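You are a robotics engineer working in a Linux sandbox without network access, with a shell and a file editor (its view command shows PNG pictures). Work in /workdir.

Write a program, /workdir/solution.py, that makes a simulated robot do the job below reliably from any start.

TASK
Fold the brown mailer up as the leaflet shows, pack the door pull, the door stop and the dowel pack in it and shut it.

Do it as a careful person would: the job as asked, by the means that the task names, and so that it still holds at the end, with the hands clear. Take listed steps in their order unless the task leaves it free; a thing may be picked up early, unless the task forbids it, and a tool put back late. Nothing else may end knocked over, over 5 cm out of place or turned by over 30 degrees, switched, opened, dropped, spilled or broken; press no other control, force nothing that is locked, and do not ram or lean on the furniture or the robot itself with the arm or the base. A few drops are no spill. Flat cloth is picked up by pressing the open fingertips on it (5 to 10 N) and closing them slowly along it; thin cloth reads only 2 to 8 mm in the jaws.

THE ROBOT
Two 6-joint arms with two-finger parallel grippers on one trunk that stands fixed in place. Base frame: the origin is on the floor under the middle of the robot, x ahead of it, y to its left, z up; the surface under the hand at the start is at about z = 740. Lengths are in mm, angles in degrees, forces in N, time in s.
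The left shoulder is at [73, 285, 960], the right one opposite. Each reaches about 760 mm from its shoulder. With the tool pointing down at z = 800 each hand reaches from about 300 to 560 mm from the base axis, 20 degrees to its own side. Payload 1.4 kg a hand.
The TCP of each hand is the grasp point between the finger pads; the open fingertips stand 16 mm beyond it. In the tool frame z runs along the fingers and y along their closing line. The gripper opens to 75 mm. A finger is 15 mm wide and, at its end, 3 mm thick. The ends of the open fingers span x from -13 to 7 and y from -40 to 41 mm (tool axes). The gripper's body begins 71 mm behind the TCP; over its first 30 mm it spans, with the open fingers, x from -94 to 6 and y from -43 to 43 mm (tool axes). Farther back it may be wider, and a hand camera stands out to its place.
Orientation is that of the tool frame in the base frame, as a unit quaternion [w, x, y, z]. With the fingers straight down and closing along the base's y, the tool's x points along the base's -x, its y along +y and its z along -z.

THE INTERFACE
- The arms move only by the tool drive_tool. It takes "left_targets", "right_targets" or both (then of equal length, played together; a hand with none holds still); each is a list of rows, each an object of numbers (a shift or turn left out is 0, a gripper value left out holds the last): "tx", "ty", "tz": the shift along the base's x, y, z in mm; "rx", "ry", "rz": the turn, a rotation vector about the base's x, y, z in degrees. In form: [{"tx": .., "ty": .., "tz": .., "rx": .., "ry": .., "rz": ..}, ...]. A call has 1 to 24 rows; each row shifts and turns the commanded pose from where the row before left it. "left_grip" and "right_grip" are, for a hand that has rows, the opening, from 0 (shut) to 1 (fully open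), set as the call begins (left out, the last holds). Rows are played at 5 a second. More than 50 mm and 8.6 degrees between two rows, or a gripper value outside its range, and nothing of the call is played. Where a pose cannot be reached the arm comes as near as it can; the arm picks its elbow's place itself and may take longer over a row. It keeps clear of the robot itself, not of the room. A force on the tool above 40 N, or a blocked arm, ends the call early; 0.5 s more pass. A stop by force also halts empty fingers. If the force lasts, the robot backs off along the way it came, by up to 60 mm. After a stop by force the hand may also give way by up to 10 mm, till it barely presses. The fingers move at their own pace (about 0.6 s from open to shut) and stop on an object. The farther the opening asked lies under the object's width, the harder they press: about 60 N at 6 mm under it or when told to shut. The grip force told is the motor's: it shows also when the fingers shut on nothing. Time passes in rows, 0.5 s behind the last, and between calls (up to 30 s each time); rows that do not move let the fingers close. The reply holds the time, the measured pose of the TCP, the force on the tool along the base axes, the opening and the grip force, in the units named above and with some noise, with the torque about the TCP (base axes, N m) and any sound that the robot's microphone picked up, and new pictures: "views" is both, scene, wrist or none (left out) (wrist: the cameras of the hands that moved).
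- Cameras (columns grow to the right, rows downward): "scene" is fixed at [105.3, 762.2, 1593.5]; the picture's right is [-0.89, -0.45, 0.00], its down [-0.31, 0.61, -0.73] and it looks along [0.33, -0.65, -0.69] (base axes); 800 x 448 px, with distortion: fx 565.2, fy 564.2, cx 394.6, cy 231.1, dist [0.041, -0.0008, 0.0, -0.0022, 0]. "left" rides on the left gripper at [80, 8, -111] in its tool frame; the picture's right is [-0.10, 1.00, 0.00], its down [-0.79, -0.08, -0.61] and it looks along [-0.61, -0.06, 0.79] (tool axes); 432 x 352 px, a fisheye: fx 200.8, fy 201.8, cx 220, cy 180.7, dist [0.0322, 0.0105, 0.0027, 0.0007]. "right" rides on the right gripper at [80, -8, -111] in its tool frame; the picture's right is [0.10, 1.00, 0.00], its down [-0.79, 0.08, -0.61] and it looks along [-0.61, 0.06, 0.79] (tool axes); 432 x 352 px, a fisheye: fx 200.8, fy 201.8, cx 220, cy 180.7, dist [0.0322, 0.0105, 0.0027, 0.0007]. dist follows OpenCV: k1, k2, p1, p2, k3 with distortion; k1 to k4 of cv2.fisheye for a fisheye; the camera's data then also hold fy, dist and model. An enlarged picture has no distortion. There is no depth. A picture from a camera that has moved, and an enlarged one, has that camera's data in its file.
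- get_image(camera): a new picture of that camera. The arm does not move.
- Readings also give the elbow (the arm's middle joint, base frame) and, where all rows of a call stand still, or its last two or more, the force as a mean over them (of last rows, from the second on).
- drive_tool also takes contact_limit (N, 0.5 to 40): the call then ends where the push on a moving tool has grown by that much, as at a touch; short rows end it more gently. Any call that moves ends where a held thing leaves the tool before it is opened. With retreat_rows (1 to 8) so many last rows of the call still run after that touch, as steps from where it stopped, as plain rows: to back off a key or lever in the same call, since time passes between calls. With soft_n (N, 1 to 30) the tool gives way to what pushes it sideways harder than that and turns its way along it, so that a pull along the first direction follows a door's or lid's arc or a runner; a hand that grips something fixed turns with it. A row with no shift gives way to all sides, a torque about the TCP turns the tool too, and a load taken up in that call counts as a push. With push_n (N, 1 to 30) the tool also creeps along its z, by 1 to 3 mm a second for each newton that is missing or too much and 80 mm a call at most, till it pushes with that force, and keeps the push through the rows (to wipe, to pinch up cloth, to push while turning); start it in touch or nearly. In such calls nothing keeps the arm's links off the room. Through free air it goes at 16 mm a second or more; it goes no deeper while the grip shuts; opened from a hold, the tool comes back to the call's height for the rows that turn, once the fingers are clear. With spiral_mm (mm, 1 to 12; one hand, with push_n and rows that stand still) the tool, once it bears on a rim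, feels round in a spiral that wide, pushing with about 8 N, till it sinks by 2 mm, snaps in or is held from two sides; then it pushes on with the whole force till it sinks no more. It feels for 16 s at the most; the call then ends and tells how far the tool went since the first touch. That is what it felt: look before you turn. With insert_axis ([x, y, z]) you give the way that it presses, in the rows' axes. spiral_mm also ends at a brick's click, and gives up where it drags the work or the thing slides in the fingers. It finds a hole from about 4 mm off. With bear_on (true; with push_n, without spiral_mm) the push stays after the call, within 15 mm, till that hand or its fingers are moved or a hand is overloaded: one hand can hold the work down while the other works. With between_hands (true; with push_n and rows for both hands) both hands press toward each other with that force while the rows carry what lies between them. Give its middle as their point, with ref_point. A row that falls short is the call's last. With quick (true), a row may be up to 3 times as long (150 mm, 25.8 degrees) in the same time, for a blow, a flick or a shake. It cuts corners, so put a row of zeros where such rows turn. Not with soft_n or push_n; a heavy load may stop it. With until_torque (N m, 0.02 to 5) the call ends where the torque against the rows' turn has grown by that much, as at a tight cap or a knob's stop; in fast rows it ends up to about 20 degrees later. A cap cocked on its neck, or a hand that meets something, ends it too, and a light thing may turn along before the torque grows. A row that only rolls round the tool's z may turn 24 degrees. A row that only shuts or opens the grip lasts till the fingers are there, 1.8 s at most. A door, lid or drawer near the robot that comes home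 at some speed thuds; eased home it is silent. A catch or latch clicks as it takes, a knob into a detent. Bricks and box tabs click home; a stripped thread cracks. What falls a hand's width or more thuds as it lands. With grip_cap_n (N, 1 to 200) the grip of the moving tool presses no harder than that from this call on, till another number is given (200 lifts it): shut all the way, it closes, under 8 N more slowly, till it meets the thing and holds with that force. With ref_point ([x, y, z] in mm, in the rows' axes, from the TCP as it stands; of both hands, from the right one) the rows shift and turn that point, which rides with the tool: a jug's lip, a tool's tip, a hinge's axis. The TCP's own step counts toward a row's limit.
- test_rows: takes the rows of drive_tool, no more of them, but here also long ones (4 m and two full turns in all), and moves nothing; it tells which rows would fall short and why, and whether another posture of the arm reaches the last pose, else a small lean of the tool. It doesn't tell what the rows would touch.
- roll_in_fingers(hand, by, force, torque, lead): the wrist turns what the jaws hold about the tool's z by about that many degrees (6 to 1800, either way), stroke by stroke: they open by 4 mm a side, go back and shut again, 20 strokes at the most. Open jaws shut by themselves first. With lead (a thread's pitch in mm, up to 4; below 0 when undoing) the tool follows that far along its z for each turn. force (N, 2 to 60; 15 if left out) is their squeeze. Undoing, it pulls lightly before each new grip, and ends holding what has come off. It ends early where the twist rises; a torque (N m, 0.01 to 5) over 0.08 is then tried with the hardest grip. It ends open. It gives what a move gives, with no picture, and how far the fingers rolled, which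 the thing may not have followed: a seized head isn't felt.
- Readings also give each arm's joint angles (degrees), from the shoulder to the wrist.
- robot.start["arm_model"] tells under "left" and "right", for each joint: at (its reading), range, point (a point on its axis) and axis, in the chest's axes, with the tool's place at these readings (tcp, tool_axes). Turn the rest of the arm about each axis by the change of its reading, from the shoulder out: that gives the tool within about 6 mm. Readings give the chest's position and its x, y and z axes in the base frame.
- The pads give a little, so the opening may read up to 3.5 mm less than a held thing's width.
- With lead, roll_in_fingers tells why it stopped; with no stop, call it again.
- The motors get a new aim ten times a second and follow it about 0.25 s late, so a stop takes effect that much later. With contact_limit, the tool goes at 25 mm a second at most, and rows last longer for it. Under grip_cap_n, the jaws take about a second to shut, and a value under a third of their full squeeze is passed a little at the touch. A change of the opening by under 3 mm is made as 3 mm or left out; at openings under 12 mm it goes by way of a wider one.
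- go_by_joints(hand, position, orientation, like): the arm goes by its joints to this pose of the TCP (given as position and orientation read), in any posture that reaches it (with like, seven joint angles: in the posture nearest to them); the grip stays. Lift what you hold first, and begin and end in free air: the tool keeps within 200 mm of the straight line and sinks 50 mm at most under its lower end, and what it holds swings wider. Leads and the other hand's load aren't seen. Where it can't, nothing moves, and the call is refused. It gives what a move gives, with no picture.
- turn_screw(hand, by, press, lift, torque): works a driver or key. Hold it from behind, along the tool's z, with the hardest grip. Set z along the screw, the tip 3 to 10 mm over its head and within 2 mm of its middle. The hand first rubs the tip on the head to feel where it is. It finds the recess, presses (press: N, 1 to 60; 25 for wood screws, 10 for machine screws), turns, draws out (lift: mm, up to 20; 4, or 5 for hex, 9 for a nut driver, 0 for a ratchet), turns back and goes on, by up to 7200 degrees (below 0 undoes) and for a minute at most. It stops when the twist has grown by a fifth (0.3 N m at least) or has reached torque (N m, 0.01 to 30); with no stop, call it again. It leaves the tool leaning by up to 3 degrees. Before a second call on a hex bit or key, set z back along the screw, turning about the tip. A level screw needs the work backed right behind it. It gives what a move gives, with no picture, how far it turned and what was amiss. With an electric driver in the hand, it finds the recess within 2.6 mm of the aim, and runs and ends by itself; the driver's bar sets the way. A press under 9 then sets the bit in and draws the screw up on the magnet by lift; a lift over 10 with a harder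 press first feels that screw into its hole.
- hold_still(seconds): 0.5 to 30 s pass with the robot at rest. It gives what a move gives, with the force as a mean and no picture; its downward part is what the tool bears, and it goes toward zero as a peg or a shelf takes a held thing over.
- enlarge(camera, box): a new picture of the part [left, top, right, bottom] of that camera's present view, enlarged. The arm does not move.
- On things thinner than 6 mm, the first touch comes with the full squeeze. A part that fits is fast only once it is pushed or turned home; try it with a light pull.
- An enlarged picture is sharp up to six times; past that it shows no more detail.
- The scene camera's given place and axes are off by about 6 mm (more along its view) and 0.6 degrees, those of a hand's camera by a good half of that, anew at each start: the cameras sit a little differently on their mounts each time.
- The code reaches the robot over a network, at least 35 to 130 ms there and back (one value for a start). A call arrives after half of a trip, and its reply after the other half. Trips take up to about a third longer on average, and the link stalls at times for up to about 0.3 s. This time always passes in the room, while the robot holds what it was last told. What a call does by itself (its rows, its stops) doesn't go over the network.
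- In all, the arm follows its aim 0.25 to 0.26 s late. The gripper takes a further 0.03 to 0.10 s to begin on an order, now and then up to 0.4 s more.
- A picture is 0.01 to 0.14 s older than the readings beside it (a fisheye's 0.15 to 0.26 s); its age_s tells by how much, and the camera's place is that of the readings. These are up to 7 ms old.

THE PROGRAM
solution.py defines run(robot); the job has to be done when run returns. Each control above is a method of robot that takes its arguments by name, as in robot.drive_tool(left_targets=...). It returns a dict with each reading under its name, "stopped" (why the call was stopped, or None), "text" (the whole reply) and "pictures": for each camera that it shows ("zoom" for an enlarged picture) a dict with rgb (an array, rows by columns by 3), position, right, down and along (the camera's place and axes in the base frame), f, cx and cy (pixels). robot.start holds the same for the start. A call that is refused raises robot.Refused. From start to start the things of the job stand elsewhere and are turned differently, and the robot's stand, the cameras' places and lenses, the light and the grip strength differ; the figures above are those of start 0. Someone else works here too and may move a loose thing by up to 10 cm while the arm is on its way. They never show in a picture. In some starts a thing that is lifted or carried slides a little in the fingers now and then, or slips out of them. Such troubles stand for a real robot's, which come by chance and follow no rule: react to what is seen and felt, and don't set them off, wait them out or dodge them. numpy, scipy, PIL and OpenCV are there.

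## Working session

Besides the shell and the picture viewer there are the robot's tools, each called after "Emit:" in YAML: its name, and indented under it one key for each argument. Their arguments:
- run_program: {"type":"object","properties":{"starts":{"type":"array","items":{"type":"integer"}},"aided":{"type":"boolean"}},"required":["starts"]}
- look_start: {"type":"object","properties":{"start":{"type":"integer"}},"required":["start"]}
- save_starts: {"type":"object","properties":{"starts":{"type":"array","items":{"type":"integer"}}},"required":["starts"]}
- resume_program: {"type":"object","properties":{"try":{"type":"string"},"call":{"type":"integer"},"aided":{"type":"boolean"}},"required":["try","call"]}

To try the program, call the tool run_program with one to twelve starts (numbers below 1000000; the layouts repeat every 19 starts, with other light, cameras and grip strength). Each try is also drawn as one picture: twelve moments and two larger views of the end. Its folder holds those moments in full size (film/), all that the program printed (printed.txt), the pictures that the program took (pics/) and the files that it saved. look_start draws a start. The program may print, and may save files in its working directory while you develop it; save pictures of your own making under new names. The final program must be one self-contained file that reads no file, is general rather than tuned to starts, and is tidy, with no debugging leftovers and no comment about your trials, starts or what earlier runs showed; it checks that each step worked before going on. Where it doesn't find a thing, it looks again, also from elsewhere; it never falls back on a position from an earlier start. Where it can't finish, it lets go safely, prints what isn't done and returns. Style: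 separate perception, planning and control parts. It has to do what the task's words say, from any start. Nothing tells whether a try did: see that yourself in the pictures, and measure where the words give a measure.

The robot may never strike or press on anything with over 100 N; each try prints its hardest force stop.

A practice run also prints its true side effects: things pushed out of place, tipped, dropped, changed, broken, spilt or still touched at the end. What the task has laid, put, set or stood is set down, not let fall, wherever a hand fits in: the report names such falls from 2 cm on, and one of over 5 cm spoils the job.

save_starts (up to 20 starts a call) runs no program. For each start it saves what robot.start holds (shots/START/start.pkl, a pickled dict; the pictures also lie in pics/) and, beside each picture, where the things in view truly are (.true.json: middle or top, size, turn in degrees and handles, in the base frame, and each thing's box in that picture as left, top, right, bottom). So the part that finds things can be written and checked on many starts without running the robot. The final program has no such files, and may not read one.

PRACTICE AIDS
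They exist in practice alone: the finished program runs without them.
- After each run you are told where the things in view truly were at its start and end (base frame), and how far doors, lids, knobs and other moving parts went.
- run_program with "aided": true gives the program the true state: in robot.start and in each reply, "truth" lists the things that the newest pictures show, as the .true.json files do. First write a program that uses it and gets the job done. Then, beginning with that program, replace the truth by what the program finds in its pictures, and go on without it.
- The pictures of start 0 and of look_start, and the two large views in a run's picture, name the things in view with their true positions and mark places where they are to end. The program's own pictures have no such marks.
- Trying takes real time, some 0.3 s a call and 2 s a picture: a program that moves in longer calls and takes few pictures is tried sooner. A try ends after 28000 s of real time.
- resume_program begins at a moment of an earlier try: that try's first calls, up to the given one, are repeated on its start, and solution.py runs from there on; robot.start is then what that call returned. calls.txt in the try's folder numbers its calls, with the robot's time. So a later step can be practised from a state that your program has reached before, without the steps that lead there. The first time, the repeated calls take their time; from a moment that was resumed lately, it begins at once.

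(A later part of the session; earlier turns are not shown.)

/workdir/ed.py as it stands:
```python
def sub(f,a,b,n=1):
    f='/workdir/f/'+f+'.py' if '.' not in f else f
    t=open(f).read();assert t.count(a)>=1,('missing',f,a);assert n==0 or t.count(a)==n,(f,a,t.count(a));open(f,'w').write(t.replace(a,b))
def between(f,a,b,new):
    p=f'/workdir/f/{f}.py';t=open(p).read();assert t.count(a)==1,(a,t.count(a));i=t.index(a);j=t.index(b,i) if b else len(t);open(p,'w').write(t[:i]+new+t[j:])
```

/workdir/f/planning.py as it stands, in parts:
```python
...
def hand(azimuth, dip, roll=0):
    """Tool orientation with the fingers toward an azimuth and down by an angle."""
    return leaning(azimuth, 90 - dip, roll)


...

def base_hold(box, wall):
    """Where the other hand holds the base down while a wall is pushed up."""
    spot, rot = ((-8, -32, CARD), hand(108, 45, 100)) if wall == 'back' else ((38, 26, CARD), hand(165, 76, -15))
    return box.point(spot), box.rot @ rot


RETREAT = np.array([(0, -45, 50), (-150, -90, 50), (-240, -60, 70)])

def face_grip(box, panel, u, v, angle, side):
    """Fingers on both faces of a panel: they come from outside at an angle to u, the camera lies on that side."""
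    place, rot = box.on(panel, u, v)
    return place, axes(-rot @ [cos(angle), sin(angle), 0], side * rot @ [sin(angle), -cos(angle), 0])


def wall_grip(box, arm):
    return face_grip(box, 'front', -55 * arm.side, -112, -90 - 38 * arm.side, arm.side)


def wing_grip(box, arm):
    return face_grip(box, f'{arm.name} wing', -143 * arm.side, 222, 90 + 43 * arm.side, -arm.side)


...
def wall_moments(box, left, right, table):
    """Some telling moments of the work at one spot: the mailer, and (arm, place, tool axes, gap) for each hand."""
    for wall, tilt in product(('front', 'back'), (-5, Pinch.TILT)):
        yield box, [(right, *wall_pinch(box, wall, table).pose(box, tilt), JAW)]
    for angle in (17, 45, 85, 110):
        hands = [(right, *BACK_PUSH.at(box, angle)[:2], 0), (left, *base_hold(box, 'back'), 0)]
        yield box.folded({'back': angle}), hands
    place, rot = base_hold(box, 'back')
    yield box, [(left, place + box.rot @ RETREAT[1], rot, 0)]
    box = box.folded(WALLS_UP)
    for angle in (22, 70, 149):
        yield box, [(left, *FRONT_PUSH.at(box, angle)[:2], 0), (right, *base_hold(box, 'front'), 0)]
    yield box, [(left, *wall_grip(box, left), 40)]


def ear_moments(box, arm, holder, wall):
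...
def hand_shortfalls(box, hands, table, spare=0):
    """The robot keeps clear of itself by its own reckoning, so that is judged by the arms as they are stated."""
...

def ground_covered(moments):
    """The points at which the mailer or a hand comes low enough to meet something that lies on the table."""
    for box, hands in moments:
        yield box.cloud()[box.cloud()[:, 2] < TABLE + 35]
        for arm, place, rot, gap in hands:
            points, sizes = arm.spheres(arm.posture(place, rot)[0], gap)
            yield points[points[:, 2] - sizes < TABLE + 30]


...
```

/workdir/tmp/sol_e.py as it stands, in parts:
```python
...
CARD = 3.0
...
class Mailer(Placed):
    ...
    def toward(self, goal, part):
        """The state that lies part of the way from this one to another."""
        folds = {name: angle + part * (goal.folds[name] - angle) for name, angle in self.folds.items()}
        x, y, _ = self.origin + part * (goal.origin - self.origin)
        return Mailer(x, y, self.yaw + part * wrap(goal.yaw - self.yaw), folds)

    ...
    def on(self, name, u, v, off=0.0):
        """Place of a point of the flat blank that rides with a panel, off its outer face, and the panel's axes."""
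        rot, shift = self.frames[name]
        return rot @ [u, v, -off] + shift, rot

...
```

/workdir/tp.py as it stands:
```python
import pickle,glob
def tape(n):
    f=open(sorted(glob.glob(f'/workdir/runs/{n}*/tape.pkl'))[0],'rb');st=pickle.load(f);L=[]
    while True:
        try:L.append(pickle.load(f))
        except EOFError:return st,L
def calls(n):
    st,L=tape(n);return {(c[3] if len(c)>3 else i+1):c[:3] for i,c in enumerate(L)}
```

```bash
cd /workdir && cat f/models.py && cat devf.py && cat mk.py
```

```text
from geometry import *


def mailer_panels():
    """Outline, hinge and parent of each panel, in the plane of the flat blank: u across, v toward the lid."""
    panels = {}

    def add(name, parent, pivot, axis, outline):
        panels[name] = dict(parent=parent, pivot=np.array([*pivot, 0.0]), axis=np.array([*axis, 0.0]),
                            outline=np.array(outline, float))

    def both(half):
        return half + [(-u, v) for u, v in half[::-1]]

    add('base', None, (0, 64), (-1, 0), both([(108.3, -64), (108.3, 64)]))
    add('front', 'base', (0, -64), (-1, 0),
        both([(0.1, -126), (6, -127.5), (10, -132), (11, -136.5), (105.3, -136.5), (105.3, -64)]))
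    add('back', 'base', (0, 64), (1, 0), both([(105.3, 64), (105.3, 137)]))
    add('lid', 'back', (0, 137), (1, 0), both([(97.3, 137), (97.3, 261.4)]))
    add('tuck', 'lid', (0, 261.4), (1, 0),
        both([(93, 261.4), (93, 306), (91.3, 314.4), (86.6, 321.6), (79.4, 326.3), (71, 328)]))
    flaps = [
        ('front ear', 'front', 105,
         [(105, -135), (140, -132.5), (165, -119.3), (165, -71), (161, -67.3), (105, -67.3)]),
        ('back ear', 'back', 105, [(105, 67.3), (161, 67.3), (165, 71), (165, 119.3), (140, 132.5), (105, 135)]),
        ('outer', 'base', 108.3, [(108.3, -65.2), (181.3, -65.2), (181.3, 65.2), (108.3, 65.2)]),
        ('top', 'outer', 181.3, [(181.3, -61.3), (188.1, -61.2), (188.1, 61.2), (181.3, 61.3)]),
        ('inner', 'top', 188.1, [(188.1, -61.2), (259.7, -58.2), (259.7, 58.2), (188.1, 61.2)]),
        ('wing', 'lid', 97.1, [(97.1, 139), (107, 140), (118, 144), (129, 151), (141, 162), (152, 175.5),
                               (162, 191), (162, 231), (97.1, 254)])]
    for side, s in (('right', 1), ('left', -1)):
        for name, parent, u, outline in flaps:
            parent = parent if parent in panels else f'{side} {parent}'
            add(f'{side} {name}', parent, (s * u, 0), (0, -s), [(s * a, b) for a, b in outline][::s])
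    return panels


def inside(outline, points):
    """Which points lie in a polygon."""
    x, y = points[..., 0, None], points[..., 1, None]
    a, b = outline, np.roll(outline, -1, 0)
    lean = (b[:, 0] - a[:, 0]) / (b[:, 1] - a[:, 1] + 1e-12)
    return (((a[:, 1] > y) != (b[:, 1] > y)) & (x < a[:, 0] + lean * (y - a[:, 1]))).sum(-1) % 2 == 1


def fill(outline, step):
    """Points that cover a polygon and its rim."""
    low, high = outline.min(0), outline.max(0)
    grid = np.stack(np.meshgrid(*[np.arange(a + step / 2, b, step) for a, b in zip(low, high)]), -1).reshape(-1, 2)
    rim = [np.linspace(a, b, 1 + int(np.linalg.norm(b - a) / step), endpoint=False)
           for a, b in zip(outline, np.roll(outline, -1, 0))]
    points = np.vstack([grid[inside(outline, grid)], *rim])
    return np.c_[points, np.zeros(len(points))]


def rim_samples():
    """Points along the rim of every panel: the panel's number, the point and the way out of the panel."""
    samples = []
    for number, panel in enumerate(PANELS.values()):
        for a, b in zip(panel['outline'], np.roll(panel['outline'], -1, 0)):
            count = round(np.linalg.norm(b - a) / 6.5)
            samples += [(number, [*(a + (i + 0.5) / count * (b - a)), 0], unit([b[1] - a[1], a[0] - b[0], 0]))
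                        for i in range(count)]
    return [np.array(column) for column in zip(*samples)]


def panel_raster():
    """The number of the panel at each square millimetre of the blank, or -1."""
    raster = np.full((2 * RASTER, 2 * RASTER), -1, np.int8)
    for number, panel in enumerate(PANELS.values()):
        cv2.fillPoly(raster, [np.round(panel['outline'][:, ::-1] + RASTER).astype(np.int32)], number)
    return raster


def panel_at(points):
    i, j = np.moveaxis(np.clip(np.round(points[..., :2]) + RASTER, 0, 2 * RASTER - 1).astype(int), -1, 0)
    return PANEL_RASTER[i, j]


CARD = 3.0
RASTER = 340
PANELS = mailer_panels()
PANEL_RASTER = panel_raster()
SURFACES = [fill(panel['outline'], 9) for panel in PANELS.values()]
RIM_PANEL, RIM_POINT, RIM_OUT = rim_samples()
BLANK_RIM = (panel_at(RIM_POINT + 2 * RIM_OUT) < 0) & (panel_at(RIM_POINT + 5 * RIM_OUT) < 0)


class Placed:
    """Something that lies level, at a place and a yaw."""

    def __init__(self, x, y, yaw, floor=TABLE):
        self.x, self.y, self.yaw = x, y, yaw
        self.rot = turn(UP, yaw)
        self.origin = np.array([x, y, floor])

    def point(self, local):
        return self.origin + np.asarray(local, float) @ self.rot.T

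    def local(self, point):
        return (np.asarray(point, float) - self.origin) @ self.rot


class Mailer(Placed):
    """Where the mailer lies and how far each crease is folded; the base's own angle tips it up at the front."""

    def __init__(self, x, y, yaw, folds=None):
        super().__init__(x, y, yaw)
        self.folds = {**dict.fromkeys(PANELS, 0.0), **(folds or {})}

    def folded(self, folds):
        return Mailer(self.x, self.y, self.yaw, {**self.folds, **folds})

    def at(self, x, y, yaw):
        return Mailer(x, y, yaw, self.folds)

    def toward(self, goal, part):
        """The state that lies part of the way from this one to another."""
        folds = {name: angle + part * (goal.folds[name] - angle) for name, angle in self.folds.items()}
        x, y, _ = self.origin + part * (goal.origin - self.origin)
        return Mailer(x, y, self.yaw + part * wrap(goal.yaw - self.yaw), folds)

    def apart(self, other):
        """How far the rim of the base lies from that of another."""
        return np.linalg.norm(self.origin - other.origin) + 2 * abs(wrap(self.yaw - other.yaw))

    @cached_property
    def frames(self):
        """Rotation and shift that take each panel's mid-plane from the flat blank into the room."""
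        frames = {}
        for name, panel in PANELS.items():
            rot, shift = frames.get(panel['parent'], (self.rot, self.origin + UP * CARD / 2))
            fold = turn(panel['axis'], self.folds[name])
            frames[name] = rot @ fold, shift + rot @ (panel['pivot'] - fold @ panel['pivot'])
        return frames

    @cached_property
    def stacked(self):
        return [np.array(column) for column in zip(*self.frames.values())]

    def on(self, name, u, v, off=0.0):
        """Place of a point of the flat blank that rides with a panel, off its outer face, and the panel's axes."""
        rot, shift = self.frames[name]
        return rot @ [u, v, -off] + shift, rot

    def carried(self, numbers, points):
        """Places of points of the flat blank that ride with the panels of these numbers."""
        rots, shifts = self.stacked
        return np.einsum('nij,nj->ni', rots[numbers], points) + shifts[numbers]

    def faces(self):
        return [panel['outline'] @ rot.T[:2] + shift
                for panel, (rot, shift) in zip(PANELS.values(), self.frames.values())]

    def cloud(self):
        return np.vstack([surface @ rot.T + shift for surface, (rot, shift) in zip(SURFACES, self.frames.values())])

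    def cast(self, eye, points):
        """Distance from an eye to the first panel on its way to each point, or infinity, and that panel's number."""
        rots, shifts = self.stacked
        rays = (points - eye) / np.linalg.norm(points - eye, axis=1)[:, None]
        start, ways = np.einsum('pi,pij->pj', eye - shifts, rots)[:, None], rays @ rots
        distance = -start[..., 2] / (ways[..., 2] + 1e-9)
        hit = (panel_at(start + distance[..., None] * ways) == np.arange(len(rots))[:, None]) & (distance > 0)
        distance = np.where(hit, distance, np.inf)
        return distance.min(0), distance.argmin(0)


WARES = {
    'door pull': dict(profile=[(-65, 17), (-65, -17), (-45, -17), (-39, 4), (39, 4), (45, -17), (65, -17), (65, 17)],
                      thickness=16, grip=(0, 10.5), width=13, twist=0, squeeze=35, lies=(0, 1, 3),
                      tint=(0.12, 0.1)),
    'door stop': dict(profile=[(-55, 15), (-55, -15), (55, -15), (55, -12)],
                      thickness=17, grip=(-16, -4.8), width=21, twist=-7, squeeze=25, lies=(0, 1, 2),
                      tint=(-0.1, 0.15)),
    'dowel pack': dict(profile=[(-40, 22.5), (-40, -22.5), (40, -22.5), (40, 22.5)],
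                       thickness=16, grip=(0, 0), width=45, twist=0, squeeze=7, lies=(0, 1),
                       tint=(-0.5, 0.24))}


class Ware(Placed):
    """A thing to be packed: a prism, rolled about its length by so many quarter turns."""

    def __init__(self, name, x, y, yaw, lie=0, floor=TABLE):
        super().__init__(x, y, yaw, floor)
        kind, roll = WARES[name], turn(U, 90 * lie)
        self.name, self.lie, self.squeeze = name, lie, kind['squeeze']
        ends = np.array([[(u, v, s * kind['thickness'] / 2) for u, v in kind['profile']] for s in (-1, 1)]) @ roll.T
        self.corners = ends - UP * ends[..., 2].min()
        self.height = self.corners[..., 2].max()
        self.grip = roll @ [*kind['grip'], 0] * [1, 1, 0]
        self.width = kind['thickness'] if lie % 2 else kind['width']
        self.twist = kind['twist'] * cos(90 * lie)

    def at(self, x, y, yaw, floor=TABLE):
        return Ware(self.name, x, y, yaw, self.lie, floor)

    def faces(self):
        near, far = self.point(self.corners)
        return [near, far, *np.stack([near, np.roll(near, -1, 0), np.roll(far, -1, 0), far], 1)]

    def cloud(self):
        low, high = self.corners.min((0, 1)), self.corners.max((0, 1))
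        footprint = np.array([low[:2], (high[0], low[1]), high[:2], (low[0], high[1])])
        return self.point(fill(footprint, 10) + UP * self.height)
import pickle as _pk, sys as _sys, types as _types, traceback as _tb, time as _time
np.set_printoptions(precision=1,suppress=True,linewidth=200)
_m=_types.ModuleType('sol');_sys.modules['sol']=_m
for _k,_v in list(globals().items()):
    if isinstance(_v,(type,_types.FunctionType)) and getattr(_v,'__module__',None)==Job.__module__ and _v is not Job:
        _v.__module__='sol';setattr(_m,_k,_v)
Job.__module__='sol';_m.Job=Job
D=_types.SimpleNamespace(n=0,t=0,tie=None,truth=[],job=None)
def say(*a):
    with open('dbg.txt','a') as f: print(f'[{D.n}]',*[round(float(x),1) if isinstance(x,float) else x for x in a],file=f)
def pname(n): return n.replace('brown mailer ','').replace(' wall top',' top').replace(' wall','').replace('lid wing','wing').replace('tuck flap','tuck')
def short(n): return n.replace('left ','L').replace('right ','R').replace('front ear','fe').replace('back ear','be').replace('outer','o').replace('inner','i').replace('top','t').replace('wing','w')
class Tape:
    def __init__(s,robot):
        s.r=robot;s.Refused=robot.Refused;s.f=open('tape.pkl','wb');s.start=robot.start;_pk.dump(s.start,s.f)
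    def __getattr__(s,name):
        def call(**k):
            try:r=dict(getattr(s.r,name)(**k))
            except s.Refused as e:r=str(e)
            D.n+=1;_pk.dump((name,k,r,D.n),s.f);s.f.flush()
            if isinstance(r,str):
                say('REFUSED',name,r[:200]);raise s.Refused(r)
            D.t=r.get('t',D.t)
            if r.get('pictures'):D.truth=r.get('truth',[])
            if r.get('stopped') or 'short' in r['text']:say('STOP',r.get('stopped'),[l[:200] for l in r['text'].split('\n') if 'short' in l])
            for l in r['text'].split('\n'):
                if 'heard' in l: say('SOUND',l[:150])
            return r
        return call
def cal(p): return D.tie[1].point(D.tie[0].local(p))
def truebox():
    T=D.truth;F={pname(t['name']):t['now'] for t in T if 'now' in t}
    for t in T:
        if t['name']=='brown mailer' and D.tie:
            p=cal(t['centre']);return Mailer(p[0],p[1],t['yaw']+D.tie[1].yaw-D.tie[0].yaw,F),F,t
    return None,F,None
def truth(tag=''):
    b,F,t=truebox()
    say(tag,'TRUE',b and f'{b.x:.0f} {b.y:.0f} {wrap(b.yaw):.1f} tilt {t["tilt"]}',' '.join(f'{short(k)}={v:.0f}' for k,v in sorted(F.items()) if abs(v)>1.5))
def wares():
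    b=truebox()[0]
    for t in D.truth:
        if t['name'] in WARES and D.tie:
            p=cal(t['centre']);say('   true',t['name'],p,'yaw',t['yaw'],'tilt',t['tilt'],*(['in box',b.local(p),wrap(t['yaw']+D.tie[1].yaw-D.tie[0].yaw-b.yaw)] if b and np.abs(b.local(p)[:2]).max()<110 else []))
def scene(tag=''):
    D.job.robot.get_image(camera='scene');truth(tag)
def show(a,tag=''):
    p,R=a.pose();p0,R0=a.planned();b=D.job.box;say(tag,a.name[0],'tip',b.local(p),'err',(p-p0)@b.rot,to_rotvec(R@R0.T)@b.rot,'gap',a.gap)
def wrapm(cls,name,after=None,before=None):
    old=getattr(cls,name)
    def new(s,*a,**k):
        x=before and before(s,*a,**k)
        r=old(s,*a,**k)
        after and after(s,r,x,*a,**k)
        return r
    setattr(cls,name,new)
def _tie(s,*a):
    t=[t for t in D.truth if t['name']=='brown mailer']
    if not t and 'truth' in s.robot.start: s.robot.get_image(camera='scene');t=[t for t in D.truth if t['name']=='brown mailer']
    if t: D.tie=Mailer(*t[0]['centre'][:2],t[0]['yaw']),s.box;say('tie',s.box.origin-D.tie[0].origin,wrap(s.box.yaw-D.tie[0].yaw))
wrapm(Job,'calibrate',_tie)
_fit=MailerFit.__init__
def _fit2(s,*a,**k):_fit(s,*a,**k);D.fits.append(s.quality)
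MailerFit.__init__=_fit2;D.fits=[]
def _abs0(s,view):
    D.fits=[]
    with open(f'ab_{D.n:04d}.pkl','wb') as f:_pk.dump((s.box,[_lean(v) for v in [*s.views[-2:],view]],{**dict.fromkeys(s.loose(),7),**s.doubts},s.shift,truebox()[:2]),f)
def _lean(v):
    v=copy.copy(v)
    for k in('logs','yellowness','redness','brightness'):v.__dict__.pop(k,None)
    return v
def _abs(s,ok,x,view):
    b,F,t=truebox();e=s.box
    txt=' '.join(f'{short(k)}={e.folds[k]:.0f}'+(f'({F[k]:.0f})' if k in F else '') for k in PANELS if k not in s.locked and (abs(e.folds[k])>4 or abs(F.get(k,0))>4) or k in F and abs(F[k]-e.folds[k])>6)
    say('see' if ok else 'NOT SEEN',*[f'{short(k)}/{s.lead_of.get(k,-1):.0f}' for k,v in s.doubts.items() if v>=20],'q',' '.join(f'{q:.2f}' for q in D.fits),f'{e.x:.0f} {e.y:.0f} {wrap(e.yaw):.0f}',*(['d',b.local(e.origin)[:2],wrap(e.yaw-b.yaw)] if b else []),txt)
wrapm(Job,'absorb',_abs,_abs0)
_cand=Job.candidates
def _cand2(s,views,name,near=None):
    r=_cand(s,views,name,near)
    if _sys._getframe(1).f_code.co_name=='take':say('hover:');_ware(s,r[0] if r else None,0)
    return r
Job.candidates=_cand2
def _ware(s,w,x,*a):
    if not w:return say('ware not seen')
    t=[t for t in D.truth if t['name']==w.name]
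    say('ware',w.name,f'{w.x:.0f} {w.y:.0f} {wrap(w.yaw):.0f} lie {w.lie}',*(['d',w.local(cal(t[0]['centre']))[:2],wrap(w.yaw-t[0]['yaw']-D.tie[1].yaw+D.tie[0].yaw)] if t and D.tie else []))
wrapm(Job,'close_look',_ware)
wrapm(Job,'transfer',before=lambda s,arm,ware,way:say('transfer',arm.name,ware.name,f'cost {way.cost:.0f}',*([f'end {way.end} tilt {way.tilt} lean {way.lean} put {way.put_lean} to {way.goal.x:.0f} {way.goal.y:.0f} {wrap(way.goal.yaw):.0f}'] if way.cost<1e9 else [])))
wrapm(Job,'look_round',lambda s,*a:say('spots',' '.join(f'{short(k)}({b.x:.0f},{b.y:.0f},{b.yaw:.0f})' for k,b in s.layout.spots.items()),'table',s.table.low,s.table.high,{k:(round(w.x),round(w.y)) for k,w in s.wares.items()}))
def _rec(s,panels):
    e=_sys.exc_info()[1]
    if e:
        say('SETBACK',e,[f'{f.name}:{f.lineno}' for f in _tb.extract_tb(e.__traceback__)][1:-1]);[show(a) for a in s.arms if s.box];scene();wares()
        D.setbacks+=1
        if D.setbacks>MAXSET: raise SystemExit
wrapm(Job,'recover',before=_rec);D.setbacks=0;MAXSET=7
_attempt=Job.attempt
def _att(s,step,panels):
    i=D.i;D.i+=1
    if i<D.first:return None
    if i>UNTIL: raise SystemExit
    r,s.robot=s.robot,None
    s.views=[_lean(v) for v in s.views]
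    with open(f'ck_{i:02d}.pkl','wb') as f:_pk.dump((D.n,_pk.dumps((s.__dict__,D.tie))),f)
    s.robot=r
    say(f'== {i} {D.names[i]}  t={D.t:.0f} cpu={_time.process_time()-D.cpu:.0f}')
    out=_attempt(s,step,panels)
    if 'pack' in D.names[i] or 'shut' in D.names[i]: scene();wares()
    say('done',*[f'{a.name[0]}drift' for a in s.arms if a.adrift]) if any(a.adrift for a in s.arms) else 0
    return out
Job.attempt=_att
_init=Job.__init__
def _init2(s,robot):
    _init(s,robot);D.job=s;D.i=D.first=0;D.cpu=_time.process_time()
    if RESUME:
        D.n,b=_pk.load(open(RESUME,'rb'));d,D.tie=_pk.loads(b);D.first=int(RESUME[-6:-4])
        d['robot']=robot
        for a,new in zip(d['arms'],s.arms):
            for k,v in new.__dict__.items():a.__dict__.setdefault(k,v)
        s.__dict__.update(d)
    D.names=[x[0] for x in s.steps()]
Job.__init__=_init2
_run=run
def run(robot):
    r=Tape(robot)
    if RESUME: r.start=_pk.load(open(RESUME.rsplit('/',1)[0]+'/tape.pkl','rb'));r.f.seek(0);r.f.truncate();_pk.dump(r.start,r.f)
    try:_run(r);say(f'END t={D.t:.0f}')
    except SystemExit: say('cut short')
    except Exception: say('CRASH',_tb.format_exc()[-1200:])
"build: python3 mk.py [final] [RUN:STEP] [until=N] [extra.py]"
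import sys,re,glob,pickle
args=sys.argv[1:]
out=''
for f in 'geometry models perception control planning bench job'.split():
    t=open(f'f/{f}.py').read()
    t=re.sub(r'^from \w+ import \*\n+','',t,flags=re.M)
    out+=t.rstrip('\n')+'\n\n\n'
out=out.rstrip('\n')+'\n'
if 'final' not in args:
    res=None;until=99;extra=''
    for a in args:
        if ':' in a:
            r,s=a.split(':');d=glob.glob(f'/workdir/runs/{r}*')[0];res=f'{d}/ck_{int(s):02d}.pkl'
            print('resume',d.split('/')[-1],'call',pickle.load(open(res,'rb'))[0])
        elif a.startswith('until='): until=int(a[6:])
        elif a.endswith('.py'): extra+=open(a).read()
    out+=f'RESUME={res!r}\nUNTIL={until}\n'+open('devf.py').read()+extra
open('solution.py','w').write(out)
compile(out,'solution.py','exec')
```

```bash
cd /workdir && grep -n "^def \|^class \|^[A-Z_]* = " f/perception.py && sed -n '/^class MailerFit/,/^class TableMap/p' f/perception.py | head -220
```

```text
4:class View:
86:def gripper_solids(gap):
99:class HandCamera:
148:def table_grid(x_range, y_range, step, height=TABLE):
153:def pitch(grid):
157:def peaks(curves):
164:def robust_step(misfit, spread, offset=0.0, weight=1.0, least=0.4):
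176:def search_blank(view, near=None):
200:def register(view, blank):
224:def sight_blank(view, blank):
230:def fit_arms(sightings, blank):
258:class Edges:
316:class Areas:
355:def varied(box, names, change):
364:class MailerFit:
437:def search_mailer(guess, view, reach=170):
455:def fit_mailer(guess, views, doubts, shift):
467:class TableMap:
522:def likeness(view, name, grid, seen):
533:def silhouette(thing, eye, grid):
542:def moments(points):
547:def match_ware(ware, eye, grid, patch, seen):
560:def patches(view, name, grid, seen):
568:def sight_ware(view, name, grid, box, table):
584:def find_wares(views, name, box, table, near=None):
class MailerFit:
    """A mailer fitted to some views; doubts tell how far each fold may be from the guess, shift how far its place."""
    CAMERA_SPREAD = [0.35, 0.35, 0.5, 0.12, 0.12, 0.06]

    def __init__(self, guess, views, doubts, shift=12):
        self.guess, self.taken = guess, views
        self.names = sorted(doubts, key=lambda name: list(PANELS).index(name.split('+')[-1]))
        self.spread = np.r_[shift / 4, shift / 4, shift / 12, [doubts[name] / 4 for name in self.names],
                            self.CAMERA_SPREAD * len(views)]
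        self.change, self.centre, self.lead = np.zeros(len(self.spread)), np.zeros(len(self.spread)), {}
        self.refine(16, 10, 6)
        for _ in range(2):
            box, views = self.state(self.change)
            areas = [Areas(box, view) for view in views]
            jumps = [self.scan(3 + i, doubts[name], views, areas) for i, name in enumerate(self.names)]
            self.refine(8, 5, 3)
            if max(jumps, default=0) < 8:
                break
        self.box, self.views = self.state(self.change)
        edges, areas = Edges(self.box, self.views[-1]), Areas(self.box, self.views[-1])
        self.quality = min(edges.found(self.box), 2 * areas.found(self.box) - 1)
        self.support = edges.support(self.box) + areas.support(self.box)

    def state(self, change):
        cameras = change[3 + len(self.names):].reshape(-1, 6)
        return varied(self.guess, self.names, change), [view.moved(c) for view, c in zip(self.taken, cameras)]

    def scan(self, index, doubt, views, areas):
        """Try a fold over its whole range, by areas and, where those leave it open, by edges; gives how far it went."""
        name, before = self.names[index - 3], self.change[index]

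        @lru_cache(None)
        def rough(angle):
            self.change[index] = angle
            box = varied(self.guess, self.names, self.change)
            sunk = max(0, TABLE - 4 - min(face[:, 2].min() for face in box.faces()))
            return sum(a.support(box) for a in areas) - sunk - 4 * np.log(1 + (angle / doubt) ** 2), box

        @lru_cache(None)
        def worth(angle):
            value, box = rough(angle)
            return value + sum(Edges(box, view).support(box) for view in views)

        low, high = (-30, 30) if '+' in name else np.array([-66, 140]) - self.guess.folds[name]
        angles = sorted(np.arange(low, high, 2.5 if name.endswith(('back', 'lid')) else 5), key=lambda a: -rough(a)[0])
        rivals = [angle for angle in angles[:40 if doubt >= 15 else 5] if rough(angle)[0] > rough(before)[0] - 40]
        best = max([before, *rivals], key=worth)
        others = [angle for angle in angles if abs(angle - best) > 22]
        self.lead[name] = worth(best) - max(worth(angle) for angle in others if angle in [others[0], *rivals])
        self.change[index] = best
        self.centre[index] = best * (abs(best) > doubt / 2)
        return abs(best - before)

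    def refine(self, *reaches):
        """Draw the mailer's edges onto those in the views, sought so many pixels away."""
        for reach in reaches:
            box, views = self.state(self.change)
            edges = [Edges(box, view) for view in views]
            found = [e.search(box, reach) for e in edges]
            targets = [e.pixels(box) + f[0][:, None] * e.normal for e, f in zip(edges, found)]
            weight = np.concatenate([f[1] * np.where(e.free, 1, 0.35) for e, f in zip(edges, found)])
            if weight.sum() < 12:
                return

            def misfit(step):
                moved, cameras = self.state(self.change + step)
                return np.concatenate([((view.project(moved.carried(e.panel, e.points)) - target) * e.normal).sum(1)
                                       for view, e, target in zip(cameras, edges, targets)])

            for _ in range(2):
                self.change += robust_step(misfit, self.spread, self.change - self.centre, weight, 0.4 + reach / 4)[0]


def search_mailer(guess, view, reach=170):
    """Rough pose of a mailer that has been moved: where its shape covers most card and its surroundings least."""
    chance = np.random.default_rng(0)
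    body = guess.local(chance.permutation(guess.cloud())[:200])
    ring = guess.local(chance.permutation(guess.carried(RIM_PANEL, RIM_POINT + 18 * RIM_OUT))[:500])
    shifts = table_grid((-reach, reach + 1), (-reach, reach + 1), 10, 0).reshape(-1, 1, 3)
    best = None
    for spin in range(-40, 41, 4):
        box = guess.at(guess.x, guess.y, guess.yaw + spin)
        around = box.point(ring)[np.isinf(box.cast(view.place, box.point(ring))[0])]
        covered, surrounded = (view.sample(view.card, view.project(points + shifts)).mean(1)
                               for points in (box.point(body), around))
        score = covered - surrounded
        if best is None or score.max() > best[0]:
            best = score.max(), box.at(*(box.origin + shifts[score.argmax(), 0])[:2], box.yaw)
    return best[1]


def fit_mailer(guess, views, doubts, shift):
    """The best fit to the newest view: near the guess and with the older views if that is good, else farther off."""
    view, flat = views[-1], guess.cloud()[:, 2].max() < TABLE + 40
    fit = MailerFit(guess, views, doubts, shift)
    for search in (lambda: search_mailer(guess, view), lambda: fit.box,
                   lambda: search_blank(view).folded(guess.folds) if flat else guess):
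        if fit.quality < 0.82:
            other = MailerFit(search(), [view], doubts, 25)
            fit = other if other.support > fit.support + 15 else fit
    return fit


class TableMap:
```

```bash
cd /workdir && cat t_h.py && cat ck.py && cat g.sh && ls runs | tail -22
```

```text
from ck import *
from scipy.optimize import differential_evolution
js=[job(f'091_start{s}',8) for s in (28,35,25,19)]
names=list(PANELS)
def part(box,ns): return np.vstack([SURFACES[names.index(n)]@box.frames[n][0].T+box.frames[n][1] for n in ns])
def ev(j,p,pr=False):
    u,v,az,dip,roll=p;box=j.box.folded({k:0 for k in PANELS}).folded({'front':31});a=j.left;a.use()
    q,miss=a.posture(box.point((u,v,3)),box.rot@hand(az,dip,roll))
    pts,sz=a.spheres(q,0)
    fr=(cKDTree(part(box,['front','left front ear','right front ear'])).query(pts)[0]-sz).min()
    far=np.linalg.norm(pts-box.point((u,v,3)),axis=1)>40
    tb=(pts[far,2]-TABLE-sz[far]).min()
    def cl(b,ns):return (cKDTree(part(b,ns)).query(pts)[0]-sz).min()
    ns=['lid','tuck','left wing','right wing']
    for ang in np.arange(112,153,2.):
        if cl(box.folded({'back':ang}),ns)<0:break
    for bend in np.arange(60,-1,-2.):
        if cl(box.folded({'back':151,'lid':-bend}),ns)<0:break
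    sh=(shelf_distance(pts)-sz).min()
    if pr:
        b=box.folded({'back':151,'lid':-bend})
        print(f'miss {miss:.1f} margin {a.margin(q):.0f} front {fr:.0f} table {tb:.0f} shelf {sh:.0f} angle {ang} bend {bend}',[round(cl(b,[n])) for n in ns+['back','left back ear']])
    return bend-ang/5+2*miss+2*lack(8,a.margin(q))+lack(-2,fr)+lack(10,tb)+lack(20,sh)
if __name__=='__main__':
 for j in js:ev(j,(-8,-32,108,45,100),True)
 for ulim,vlim in ((-20,-42),(-40,-42),(-60,-45)):
  r=differential_evolution(lambda p:ev(js[0],p)+ev(js[2],p),[(ulim,0),(vlim,-20),(20,130),(30,60),(-120,120)],maxiter=14,popsize=8,seed=1,polish=False)
  print(r.x,r.fun)
  for j in js:ev(j,r.x,True)
"load a checkpoint offline"
import sys,glob,pickle,types
g={'__name__':'x'};exec(compile(open('/workdir/solution.py').read(),'s','exec'),g);globals().update({k:v for k,v in g.items() if k!='__name__'})
def job(run,step):
    n,b=pickle.load(open(sorted(glob.glob(f'/workdir/runs/{run}*/ck_{step:02d}.pkl'))[0],'rb'));d,D.tie=pickle.loads(b)
    j=Job.__new__(Job);j.__dict__.update(d);return j
from tp import calls
def view_at(j,L,n):
    m=n
    while 'left_position' not in L[m][2]:m-=1
    for a in j.arms:a.read(L[m][2]);a.sense=np.zeros(6);a.played()
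    name=L[n][1]['camera'];a=getattr(j,name);D.truth=L[n][2].get('truth',[])
    return j.cameras[a].view(L[n][2]['pictures'][name],j.other(a))
# sh g.sh RUN [from-line-pattern] [width]: dbg of a run
d=$(ls -d runs/$1* | tail -1); if [ -n "$2" ]; then sed -n "/== $2 /,\$p" $d/dbg.txt; else cat $d/dbg.txt; fi | cut -c1-${3:-190}
088_start19
088_start21
088_start25
088_start28
088_start29
088_start30
088_start32
088_start35
089_start0
089_start1
090_start0
090_start1
091_start19
091_start21
091_start25
091_start28
091_start29
091_start30
091_start32
091_start35
092_start28
093_start21
```

```bash
cd /workdir && sed -n '467,601p' f/perception.py && sed -n '1,84p' f/perception.py
```

```text
class TableMap:
    """The extent of the table, and the tall things that stand on it."""
    STEP = 5

    def __init__(self, views, blank):
        self.grid = table_grid((60, 1100), (-850, 850), self.STEP)
        votes, count = np.zeros((2, *self.grid.shape[:2]))
        middle = np.linalg.norm(self.grid - blank.origin, axis=-1) < 600
        for view in views:
            pixels = view.project(self.grid)
            seen = view.shows(pixels)
            bare = (np.abs(view.sample(view.redness, pixels)) < 0.055) & (view.sample(view.yellowness, pixels) < 0.11)
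            light = view.sample(view.brightness, pixels)
            bare &= seen & (light > np.median(light[bare & seen & middle]) - 0.5)
            votes, count = votes + bare, count + seen
        bare = cv2.medianBlur((votes > 0.45 * count).view(np.uint8), 3)
        card = cv2.dilate((panel_at(blank.local(self.grid)) >= 0).view(np.uint8), np.ones((5, 5), np.uint8)) > 0
        parts = label(cv2.morphologyEx(bare * ~card, cv2.MORPH_OPEN, np.ones((7, 7), np.uint8)))[0]
        beside = np.unique(parts[distance_transform_edt(~card) < 4])
        cells = self.grid[np.isin(parts, beside[beside > 0])]
        self.frame = min((Placed(0, 0, yaw) for yaw in np.arange(-9, 9, 0.5)), key=lambda f: self.area(f, cells))
        self.low, self.high = np.percentile(self.frame.local(cells)[:, :2], [0.3, 99.7], axis=0)
        other = (bare == 0) & ~card & (self.inset(self.grid) > 30)
        other = cv2.morphologyEx(other.view(np.uint8), cv2.MORPH_CLOSE, np.ones((3, 3), np.uint8))
        parts = label(cv2.morphologyEx(other, cv2.MORPH_OPEN, np.ones((3, 3), np.uint8)))[0]
        large = np.flatnonzero(np.bincount(parts.ravel())[1:] * self.STEP ** 2 > 25000) + 1
        self.tall = binary_fill_holes(np.isin(parts, large))
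        self.clear, self.bare = (distance_transform_edt(free) * self.STEP for free in (~self.tall, parts == 0))

    @staticmethod
    def area(frame, cells):
        return np.diff(np.percentile(frame.local(cells)[:, :2], [0.3, 99.7], axis=0), axis=0).prod()

    def inset(self, points):
        """How far points lie within the table's edges."""
        local = self.frame.local(points)[..., :2]
        return np.minimum(local - self.low, self.high - local).min(-1)

    def read(self, chart, points):
        cells = (points - self.grid[0, 0])[..., :2] / self.STEP
        return map_coordinates(chart, np.moveaxis(cells, -1, 0), order=1, mode='nearest')

    def clearance(self, points):
        """How far points lie from the foot of anything tall."""
        return self.read(self.clear, points)

    def elbow_room(self, points):
        """How far points lie from anything that lay on the table, other than the mailer."""
        return self.read(self.bare, points)

    def cloud(self):
        rim = self.tall & (distance_transform_edt(self.tall) < 1.5)
        return (self.grid[rim][::2] + np.arange(0, 281, 14)[:, None, None] * UP).reshape(-1, 3)


def likeness(view, name, grid, seen):
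    """Which cells of a level grid differ in colour from the table around them as a ware does."""
    pixels, window, contrast = view.project(grid), 2 * int(60 / pitch(grid)) + 1, []
    for image in (view.redness, view.yellowness):
        values = view.sample(image, pixels)
        levels = np.clip(128.5 + 250 * np.where(seen, values, np.median(values[seen])), 0, 255).astype(np.uint8)
        contrast.append(values - (cv2.medianBlur(levels, window) - 128.0) / 250)
    ratio = (contrast[0] + 1j * contrast[1]) / complex(*WARES[name]['tint'])
    return (ratio.real > 0.5) & (ratio.real < 2) & (np.abs(ratio.imag) < 0.7 * ratio.real) & seen


def silhouette(thing, eye, grid):
    """Which cells of a level grid the faces of a thing cover, seen from an eye."""
    shape, step = np.zeros(grid.shape[:2], np.uint8), pitch(grid)
    for face in thing.faces():
        face = eye + (face - eye) * ((eye[2] - grid[0, 0, 2]) / np.maximum(eye[2] - face[:, 2], 20))[:, None]
        cv2.fillPoly(shape, [np.round(16 * (face - grid[0, 0])[:, 1::-1] / step).astype(np.int32)], 1, shift=4)
    return shape > 0


def moments(points):
    """Middle of some points, and the heading of their length."""
    return points.mean(0), heading(np.linalg.eigh(np.cov(points[:, :2].T))[1][:, 1])


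def match_ware(ware, eye, grid, patch, seen):
    """Shift and turn a ware till its silhouette lies like a patch of a grid; also gives how well they agree."""
    middle, length = moments(grid[patch])
    for _ in range(4):
        shape = silhouette(ware, eye, grid) & seen
        if shape.sum() < 30:
            return 0, ware
        centre, axis = moments(grid[shape])
        ware = ware.at(*(ware.origin + middle - centre)[:2], ware.yaw + wrap(length - axis, 180), ware.origin[2])
    shape = silhouette(ware, eye, grid) & seen
    return (shape & patch).sum() / (shape | patch).sum(), ware


def patches(view, name, grid, seen):
    """The patches of a level grid that have about the colour and the size of a ware."""
    alike = likeness(view, name, grid, seen).view(np.uint8)
    parts = label(cv2.morphologyEx(alike, cv2.MORPH_CLOSE, np.ones((3, 3), np.uint8)))[0]
    areas = np.bincount(parts.ravel()) * pitch(grid) ** 2
    return [binary_fill_holes(parts == i) & seen for i in range(1, len(areas)) if 600 < areas[i] < 12000]


def sight_ware(view, name, grid, box, table):
    """For each patch in a view that could be a ware on the table, how well it matches and how the ware would lie."""
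    off_card = distance_transform_edt(~silhouette(box, view.place, grid)) * pitch(grid)
    seen = view.shows(view.project(grid)) & (off_card > 6) & (table.clearance(grid) > 6) & (table.inset(grid) > -30)
    sightings = []
    for patch in patches(view, name, grid, seen) if seen.any() else []:
        (middle, length), matches = moments(grid[patch]), []
        for lie, end in product(WARES[name]['lies'], (0, 180)):
            score, ware = match_ware(Ware(name, *middle[:2], length + end, lie), view.place, grid, patch, seen)
            shape = silhouette(ware, view.place, grid)
            visible = min(1, 1.2 * (shape & seen).sum() / max(shape.sum(), 1))
            matches.append((score * visible * (0.96 if lie else 1), ware))
        sightings.append(max(matches, key=lambda match: match[0]))
    return [sighting for sighting in sightings if sighting[0] > 0.62]


def find_wares(views, name, box, table, near=None):
    """The ways in which a ware may lie on the table, first those on which most views agree."""
    if near is None:
        grid = table_grid((120, 830), (-750, 750), 3, TABLE + 8)
    else:
        grid = table_grid((near.x - 190, near.x + 190), (near.y - 190, near.y + 190), 1.25, TABLE + 8)
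    sightings = [(score, ware) for view in views for score, ware in sight_ware(view, name, grid, box, table)
                 if table.clearance(ware.cloud()).min() > 12]

    def worth(sighting):
        score, ware = sighting
        return score + sum(s - 0.6 for s, other in sightings if np.linalg.norm(other.origin - ware.origin) < 30)

    found = []
    for _, ware in sorted(sightings, key=worth, reverse=True):
        if all(np.linalg.norm(other.origin - ware.origin) > 60 for other in found):
            found.append(ware)
    return found
from models import *


class View:
    """A picture with the camera that took it; table is the table's colour as this camera sees it."""

    def __init__(self, picture, place, rot, hidden, table):
        self.picture, self.place, self.rot, self.hidden, self.table = picture, place, rot, hidden, table

    def posed(self, place, rot):
        view = copy.copy(self)
        view.place, view.rot = place, rot
        return view

    def moved(self, change):
        """The same picture as seen by a camera shifted and turned a little."""
        return self.posed(self.place + change[:3], from_rotvec(change[3:]) @ self.rot)

    def project(self, points):
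        """Pixels of points in the room; those that the fisheye cannot see land far outside the picture."""
        lens = self.picture
        x, y, z = np.moveaxis((points - self.place) @ self.rot, -1, 0)
        r = np.hypot(x, y) + 1e-9
        angle = np.arctan2(r, z)
        gain = angle * np.polyval([*lens['dist'][::-1], 1], angle ** 2) / r
        pixels = np.stack([lens['cx'] + lens['f'] * x * gain, lens['cy'] + lens['fy'] * y * gain], -1)
        return np.where(angle[..., None] < 1.4, pixels, -1000.0)

    def rays(self, pixels):
        """Directions in the room through some pixels."""
        lens, angles = self.picture, np.linspace(0, 1.5, 200)
        x, y = (pixels[:, 0] - lens['cx']) / lens['f'], (pixels[:, 1] - lens['cy']) / lens['fy']
        r = np.hypot(x, y) + 1e-9
        angle = np.interp(r, angles * np.polyval([*lens['dist'][::-1], 1], angles ** 2), angles)
        return np.c_[x / r * np.sin(angle), y / r * np.sin(angle), np.cos(angle)] @ self.rot.T

    def shows(self, pixels):
        """Which pixels lie in the picture and are not covered by the robot."""
        return map_coordinates((~self.hidden).view(np.uint8), [pixels[..., 1], pixels[..., 0]], order=0) > 0

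    def sample(self, image, pixels):
        return map_coordinates(image, [pixels[..., 1], pixels[..., 0]], order=1)

    def across(self, points, along, outward):
        """Pixels of points on edges, and the normals of those edges in the picture."""
        pixels = self.project(points)
        tangent = self.project(points + along) - pixels
        normal = tangent[:, ::-1] * [1, -1] / (np.linalg.norm(tangent, axis=1)[:, None] + 1e-9)
        return pixels, normal * np.sign(((self.project(points + outward) - pixels) * normal).sum(1))[:, None]

    @cached_property
    def logs(self):
        return np.log(gaussian_filter(self.picture['rgb'].astype(np.float32), (0.8, 0.8, 0)) + 12)

    @cached_property
    def yellowness(self):
        """High on card and pale wood, about zero on the table, the floor and the robot, in light and in shade."""
        return (self.logs - self.table) @ np.float32([-0.3, 1.3, -1])

    @cached_property
    def redness(self):
        """About zero on the table, above that on red wood, below it on everything grey, yellow or green."""
        return (self.logs - self.table) @ np.float32([1, -1.45, 0.45])

    @cached_property
    def card(self):
        """From -1 where the picture surely shows no card to 1 where it has the colour of card."""
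        telling = (self.picture['rgb'][..., 1] < 250) & ~self.hidden
        return np.clip((self.yellowness - 0.085) / 0.04, -1, 1) * telling

    @cached_property
    def brightness(self):
        return np.ascontiguousarray(self.logs[..., 1])

    @cached_property
    def detail(self):
        """The brightness without its soft changes, such as those at the rims of shadows."""
        return self.brightness - gaussian_filter(self.brightness, 2.0)

    @cached_property
    def sharpness(self):
        """High on sharp steps in brightness and on the fluted edges of card."""
        return np.sqrt(gaussian_filter(self.detail ** 2, 1.2))
```

```bash
cd /workdir && cat t_w.py; sh g.sh 091_start32 16 | grep -v ' tip ' | grep 'in box\|==\|transfer' | cut -c1-170; sh g.sh 091_start19 16 | grep -v ' tip ' | grep 'in box\|==\|transfer' | cut -c1-170 | head -24
```

```text
import sys,numpy as np
from tp import calls
L=calls(sys.argv[1])
for n in range(int(sys.argv[2]),max(L if isinstance(L,dict) else [len(L)-1])+1):
    name,k,r=L[n]
    if isinstance(r,str) or not r.get('truth'):continue
    T={t['name']:t for t in r['truth']}
    b=T.get('brown mailer')
    if not b:continue
    a=np.radians(b['yaw']);R=np.array([[np.cos(a),np.sin(a)],[-np.sin(a),np.cos(a)]])
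    s=f"{n} {name[:5]} {list(r.get('pictures',{}))} box {b['centre']} {b['yaw']} t{b['tilt']} "
    for w in ('door pull','door stop','dowel pack'):
        if w in T:s+=f" {w[-4:]} {np.round(R@(np.array(T[w]['centre'][:2])-b['centre'][:2]))} z{T[w]['centre'][2]-b['centre'][2]:.0f}"
    s+=' '+' '.join(f"{k[13:]}={T[k]['now']:.0f}" for k in T if k.endswith(('lid','tuck flap')))
    print(s)
[341] == 16 pack the door pull  t=846 cpu=43
[346] transfer left door pull cost 2 end -1 tilt 18 lean 0 put -6 to 411 20 -87
[362]    true door pull [404.6  27.5 751. ] yaw -87.0 tilt 0 in box [ -7.7 -31.6  11. ] 0.0
[362] == 17 pack the door stop  t=892 cpu=45
[366] transfer right door stop cost 6 end -1 tilt 18 lean 0 put 17 to 444 -11 107
[382]    true door pull [404.6  27.5 751. ] yaw -87.0 tilt 0 in box [ -7.7 -31.6  11. ] 0.0
[382]    true door stop [439.2 -11.8 751. ] yaw 109.0 tilt 0 in box [33.1  1.3 11. ] -164.0
[382] == 18 pack the dowel pack  t=937 cpu=46
[386] transfer right dowel pack cost 31 end 1 tilt 28 lean -7 put 17 to 471 70 -87
[401]    true door pull [406.6  27.5 751. ] yaw -87.0 tilt 0 in box [ -7.7 -31.6  11. ] 0.0
[401]    true door stop [441.2 -10.9 751. ] yaw 108.0 tilt 0 in box [32.1  1.3 11. ] -165.0
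[401]    true dowel pack [471.   66.9 751. ] yaw 93.0 tilt 0 in box [-44.3  34.4  11. ] -180.0
[401] == 19 shut the lid  t=989 cpu=49
[468]    true door pull [ 556.6 -186.   751. ] yaw -72.0 tilt 0 in box [ -5.7 -43.4  11. ] 0.0
[468]    true door stop [ 603.3 -214.4  751. ] yaw 124.0 tilt 0 in box [35.5 -7.3 11. ] -164.0
[468]    true dowel pack [ 616.1 -127.5  751. ] yaw 109.0 tilt 0 in box [-43.6  31.   11. ] -179.0
[388] == 16 pack the door pull  t=932 cpu=50
[393] transfer left door pull cost 2 end -1 tilt 18 lean 0 put -6 to 427 10 -93
[411]    true door pull [427.2  10.6 751. ] yaw -89.0 tilt 0 in box [ -0.5 -28.   11. ] 0.0
[411] == 17 pack the door stop  t=978 cpu=51
[415] transfer right door stop cost 4 end -1 tilt 18 lean 0 put 12 to 457 -25 101
[431] == 18 pack the dowel pack  t=1025 cpu=53
[434] transfer right dowel pack cost 8 end 1 tilt 18 lean 0 put 17 to 492 53 -93
[452] == 19 shut the lid  t=1075 cpu=55
[456]    true door pull [425.2  10.7 751. ] yaw -90.0 tilt 0 in box [ -0.5 -30.   11. ] -1.0
[456]    true door stop [455.7 -26.5 751. ] yaw 107.0 tilt 0 in box [35.   2.4 11. ] -164.0
[456]    true dowel pack [490.3  52.2 751. ] yaw -88.0 tilt 0 in box [-45.4  32.8  11. ] 1.0
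[464]    true door pull [425.2  10.7 751. ] yaw -90.0 tilt 0 in box [ -0.5 -30.   11. ] -1.0
[464]    true door stop [455.7 -26.5 751. ] yaw 107.0 tilt 0 in box [35.   2.4 11. ] -164.0
[464]    true dowel pack [490.3  52.2 751. ] yaw -88.0 tilt 0 in box [-45.4  32.8  11. ] 1.0
[536]    true door pull [ 563.7 -185.6  751. ] yaw -69.0 tilt 0 in box [ -0.1 -44.9  11. ] 0.0
[536]    true door stop [ 606.  -211.6  751. ] yaw 129.0 tilt 0 in box [ 37.1 -12.1  11. ] -162.0
[536]    true dowel pack [ 625.6 -117.8  751. ] yaw -68.0 tilt 0 in box [-46.9  34.1  11. ] 1.0
[546]    true door pull [ 563.7 -185.6  751. ] yaw -69.0 tilt 0 in box [ -0.1 -44.9  11. ] 0.0
[546]    true door stop [ 606.  -211.6  751. ] yaw 129.0 tilt 0 in box [ 37.1 -12.1  11. ] -162.0
[546]    true dowel pack [ 625.6 -117.8  751. ] yaw -68.0 tilt 0 in box [-46.9  34.1  11. ] 1.0
```

```bash
cd /workdir && cp -r f f_091 && cat > e1.py <<'EOF'
from ed import *
P='f/planning.py'
between(P,'def base_hold(box, wall):','def face_grip(','''def base_hold(box, wall, above=0):
    """Where the other hand holds the base down while a wall is pushed up."""
    spot, rot = ((-37, -41), hand(68, 44, -101)) if wall == 'back' else ((38, 26), hand(165, 76, -15))
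    place, base = box.on('base', *spot, -CARD / 2 - above)
    return place, base @ rot


''')
between(P,'def wall_grip(box, arm):','def wing_grip(','''def wall_grip(box, arm, way=None):
    """A grip on the front wall; a way of (u, lean, camera side) gives another than the one that the work needs."""
    u, lean, side = way or (-55 * arm.side, -38 * arm.side, arm.side)
    return face_grip(box, 'front', u, -112, lean - 90, side)


''')
sub(P,'''    place, rot = base_hold(box, 'back')
    yield box, [(left, place + box.rot @ RETREAT[1], rot, 0)]
''','')
sub(P,'''    yield box, [(left, *wall_grip(box, left), 40)]

''','''

''')
sub(P,'''def ground_covered(''','''def fetching_grip(box, goal, arms, table):
    """The arm and the grip on the front wall with which the mailer is best taken to a goal."""
    def cost(option):
        arm, way = option
        moments = [(state, [(arm, *wall_grip(state, arm, way), 40)]) for state in (box, box.toward(goal, 0.5), goal)]
        return sum(sum(hand_shortfalls(*moment, table)) for moment in moments) + abs(way[0]) / 50

    return min(product(arms, product((-55, -30, 30, 55), (-38, -20, 0, 20, 38), (1, -1))), key=cost)


def ground_covered(''')
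EOF
cat ed.py; python3 e1.py; sed -n '/^def wall_moments/,/^def ear_moments/p' f/planning.py
```

```text
def sub(f,a,b,n=1):
    f='/workdir/f/'+f+'.py' if '.' not in f else f
    t=open(f).read();assert t.count(a)>=1,('missing',f,a);assert n==0 or t.count(a)==n,(f,a,t.count(a));open(f,'w').write(t.replace(a,b))
def between(f,a,b,new):
    p=f'/workdir/f/{f}.py';t=open(p).read();assert t.count(a)==1,(a,t.count(a));i=t.index(a);j=t.index(b,i) if b else len(t);open(p,'w').write(t[:i]+new+t[j:])
def wall_moments(box, left, right, table):
    """Some telling moments of the work at one spot: the mailer, and (arm, place, tool axes, gap) for each hand."""
    for wall, tilt in product(('front', 'back'), (-5, Pinch.TILT)):
        yield box, [(right, *wall_pinch(box, wall, table).pose(box, tilt), JAW)]
    for angle in (17, 45, 85, 110):
        hands = [(right, *BACK_PUSH.at(box, angle)[:2], 0), (left, *base_hold(box, 'back'), 0)]
        yield box.folded({'back': angle}), hands
    place, rot = base_hold(box, 'back')
    yield box, [(left, place + box.rot @ RETREAT[1], rot, 0)]
    box = box.folded(WALLS_UP)
    for angle in (22, 70, 149):
        yield box, [(left, *FRONT_PUSH.at(box, angle)[:2], 0), (right, *base_hold(box, 'front'), 0)]
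    yield box, [(left, *wall_grip(box, left), 40)]


def ear_moments(box, arm, holder, wall):Traceback (most recent call last):
  File "/workdir/e1.py", line 3, in <module>
    between(P,'def base_hold(box, wall):','def face_grip(','''def base_hold(box, wall, above=0):
    ~~~~~~~^^^^^^^^^^^^^^^^^^^^^^^^^^^^^^^^^^^^^^^^^^^^^^^^^^^^^^^^^^^^^^^^^^^^^^^^^^^^^^^^^^^^^
        """Where the other hand holds the base down while a wall is pushed up."""
        ^^^^^^^^^^^^^^^^^^^^^^^^^^^^^^^^^^^^^^^^^^^^^^^^^^^^^^^^^^^^^^^^^^^^^^^^^
    ...<4 lines>...
    
    
    ''')
    ^^^^
  File "/workdir/ed.py", line 5, in between
    p=f'/workdir/f/{f}.py';t=open(p).read();assert t.count(a)==1,(a,t.count(a));i=t.index(a);j=t.index(b,i) if b else len(t);open(p,'w').write(t[:i]+new+t[j:])
                             ~~~~^^^
FileNotFoundError: [Errno 2] No such file or directory: '/workdir/f/f/planning.py.py'
```

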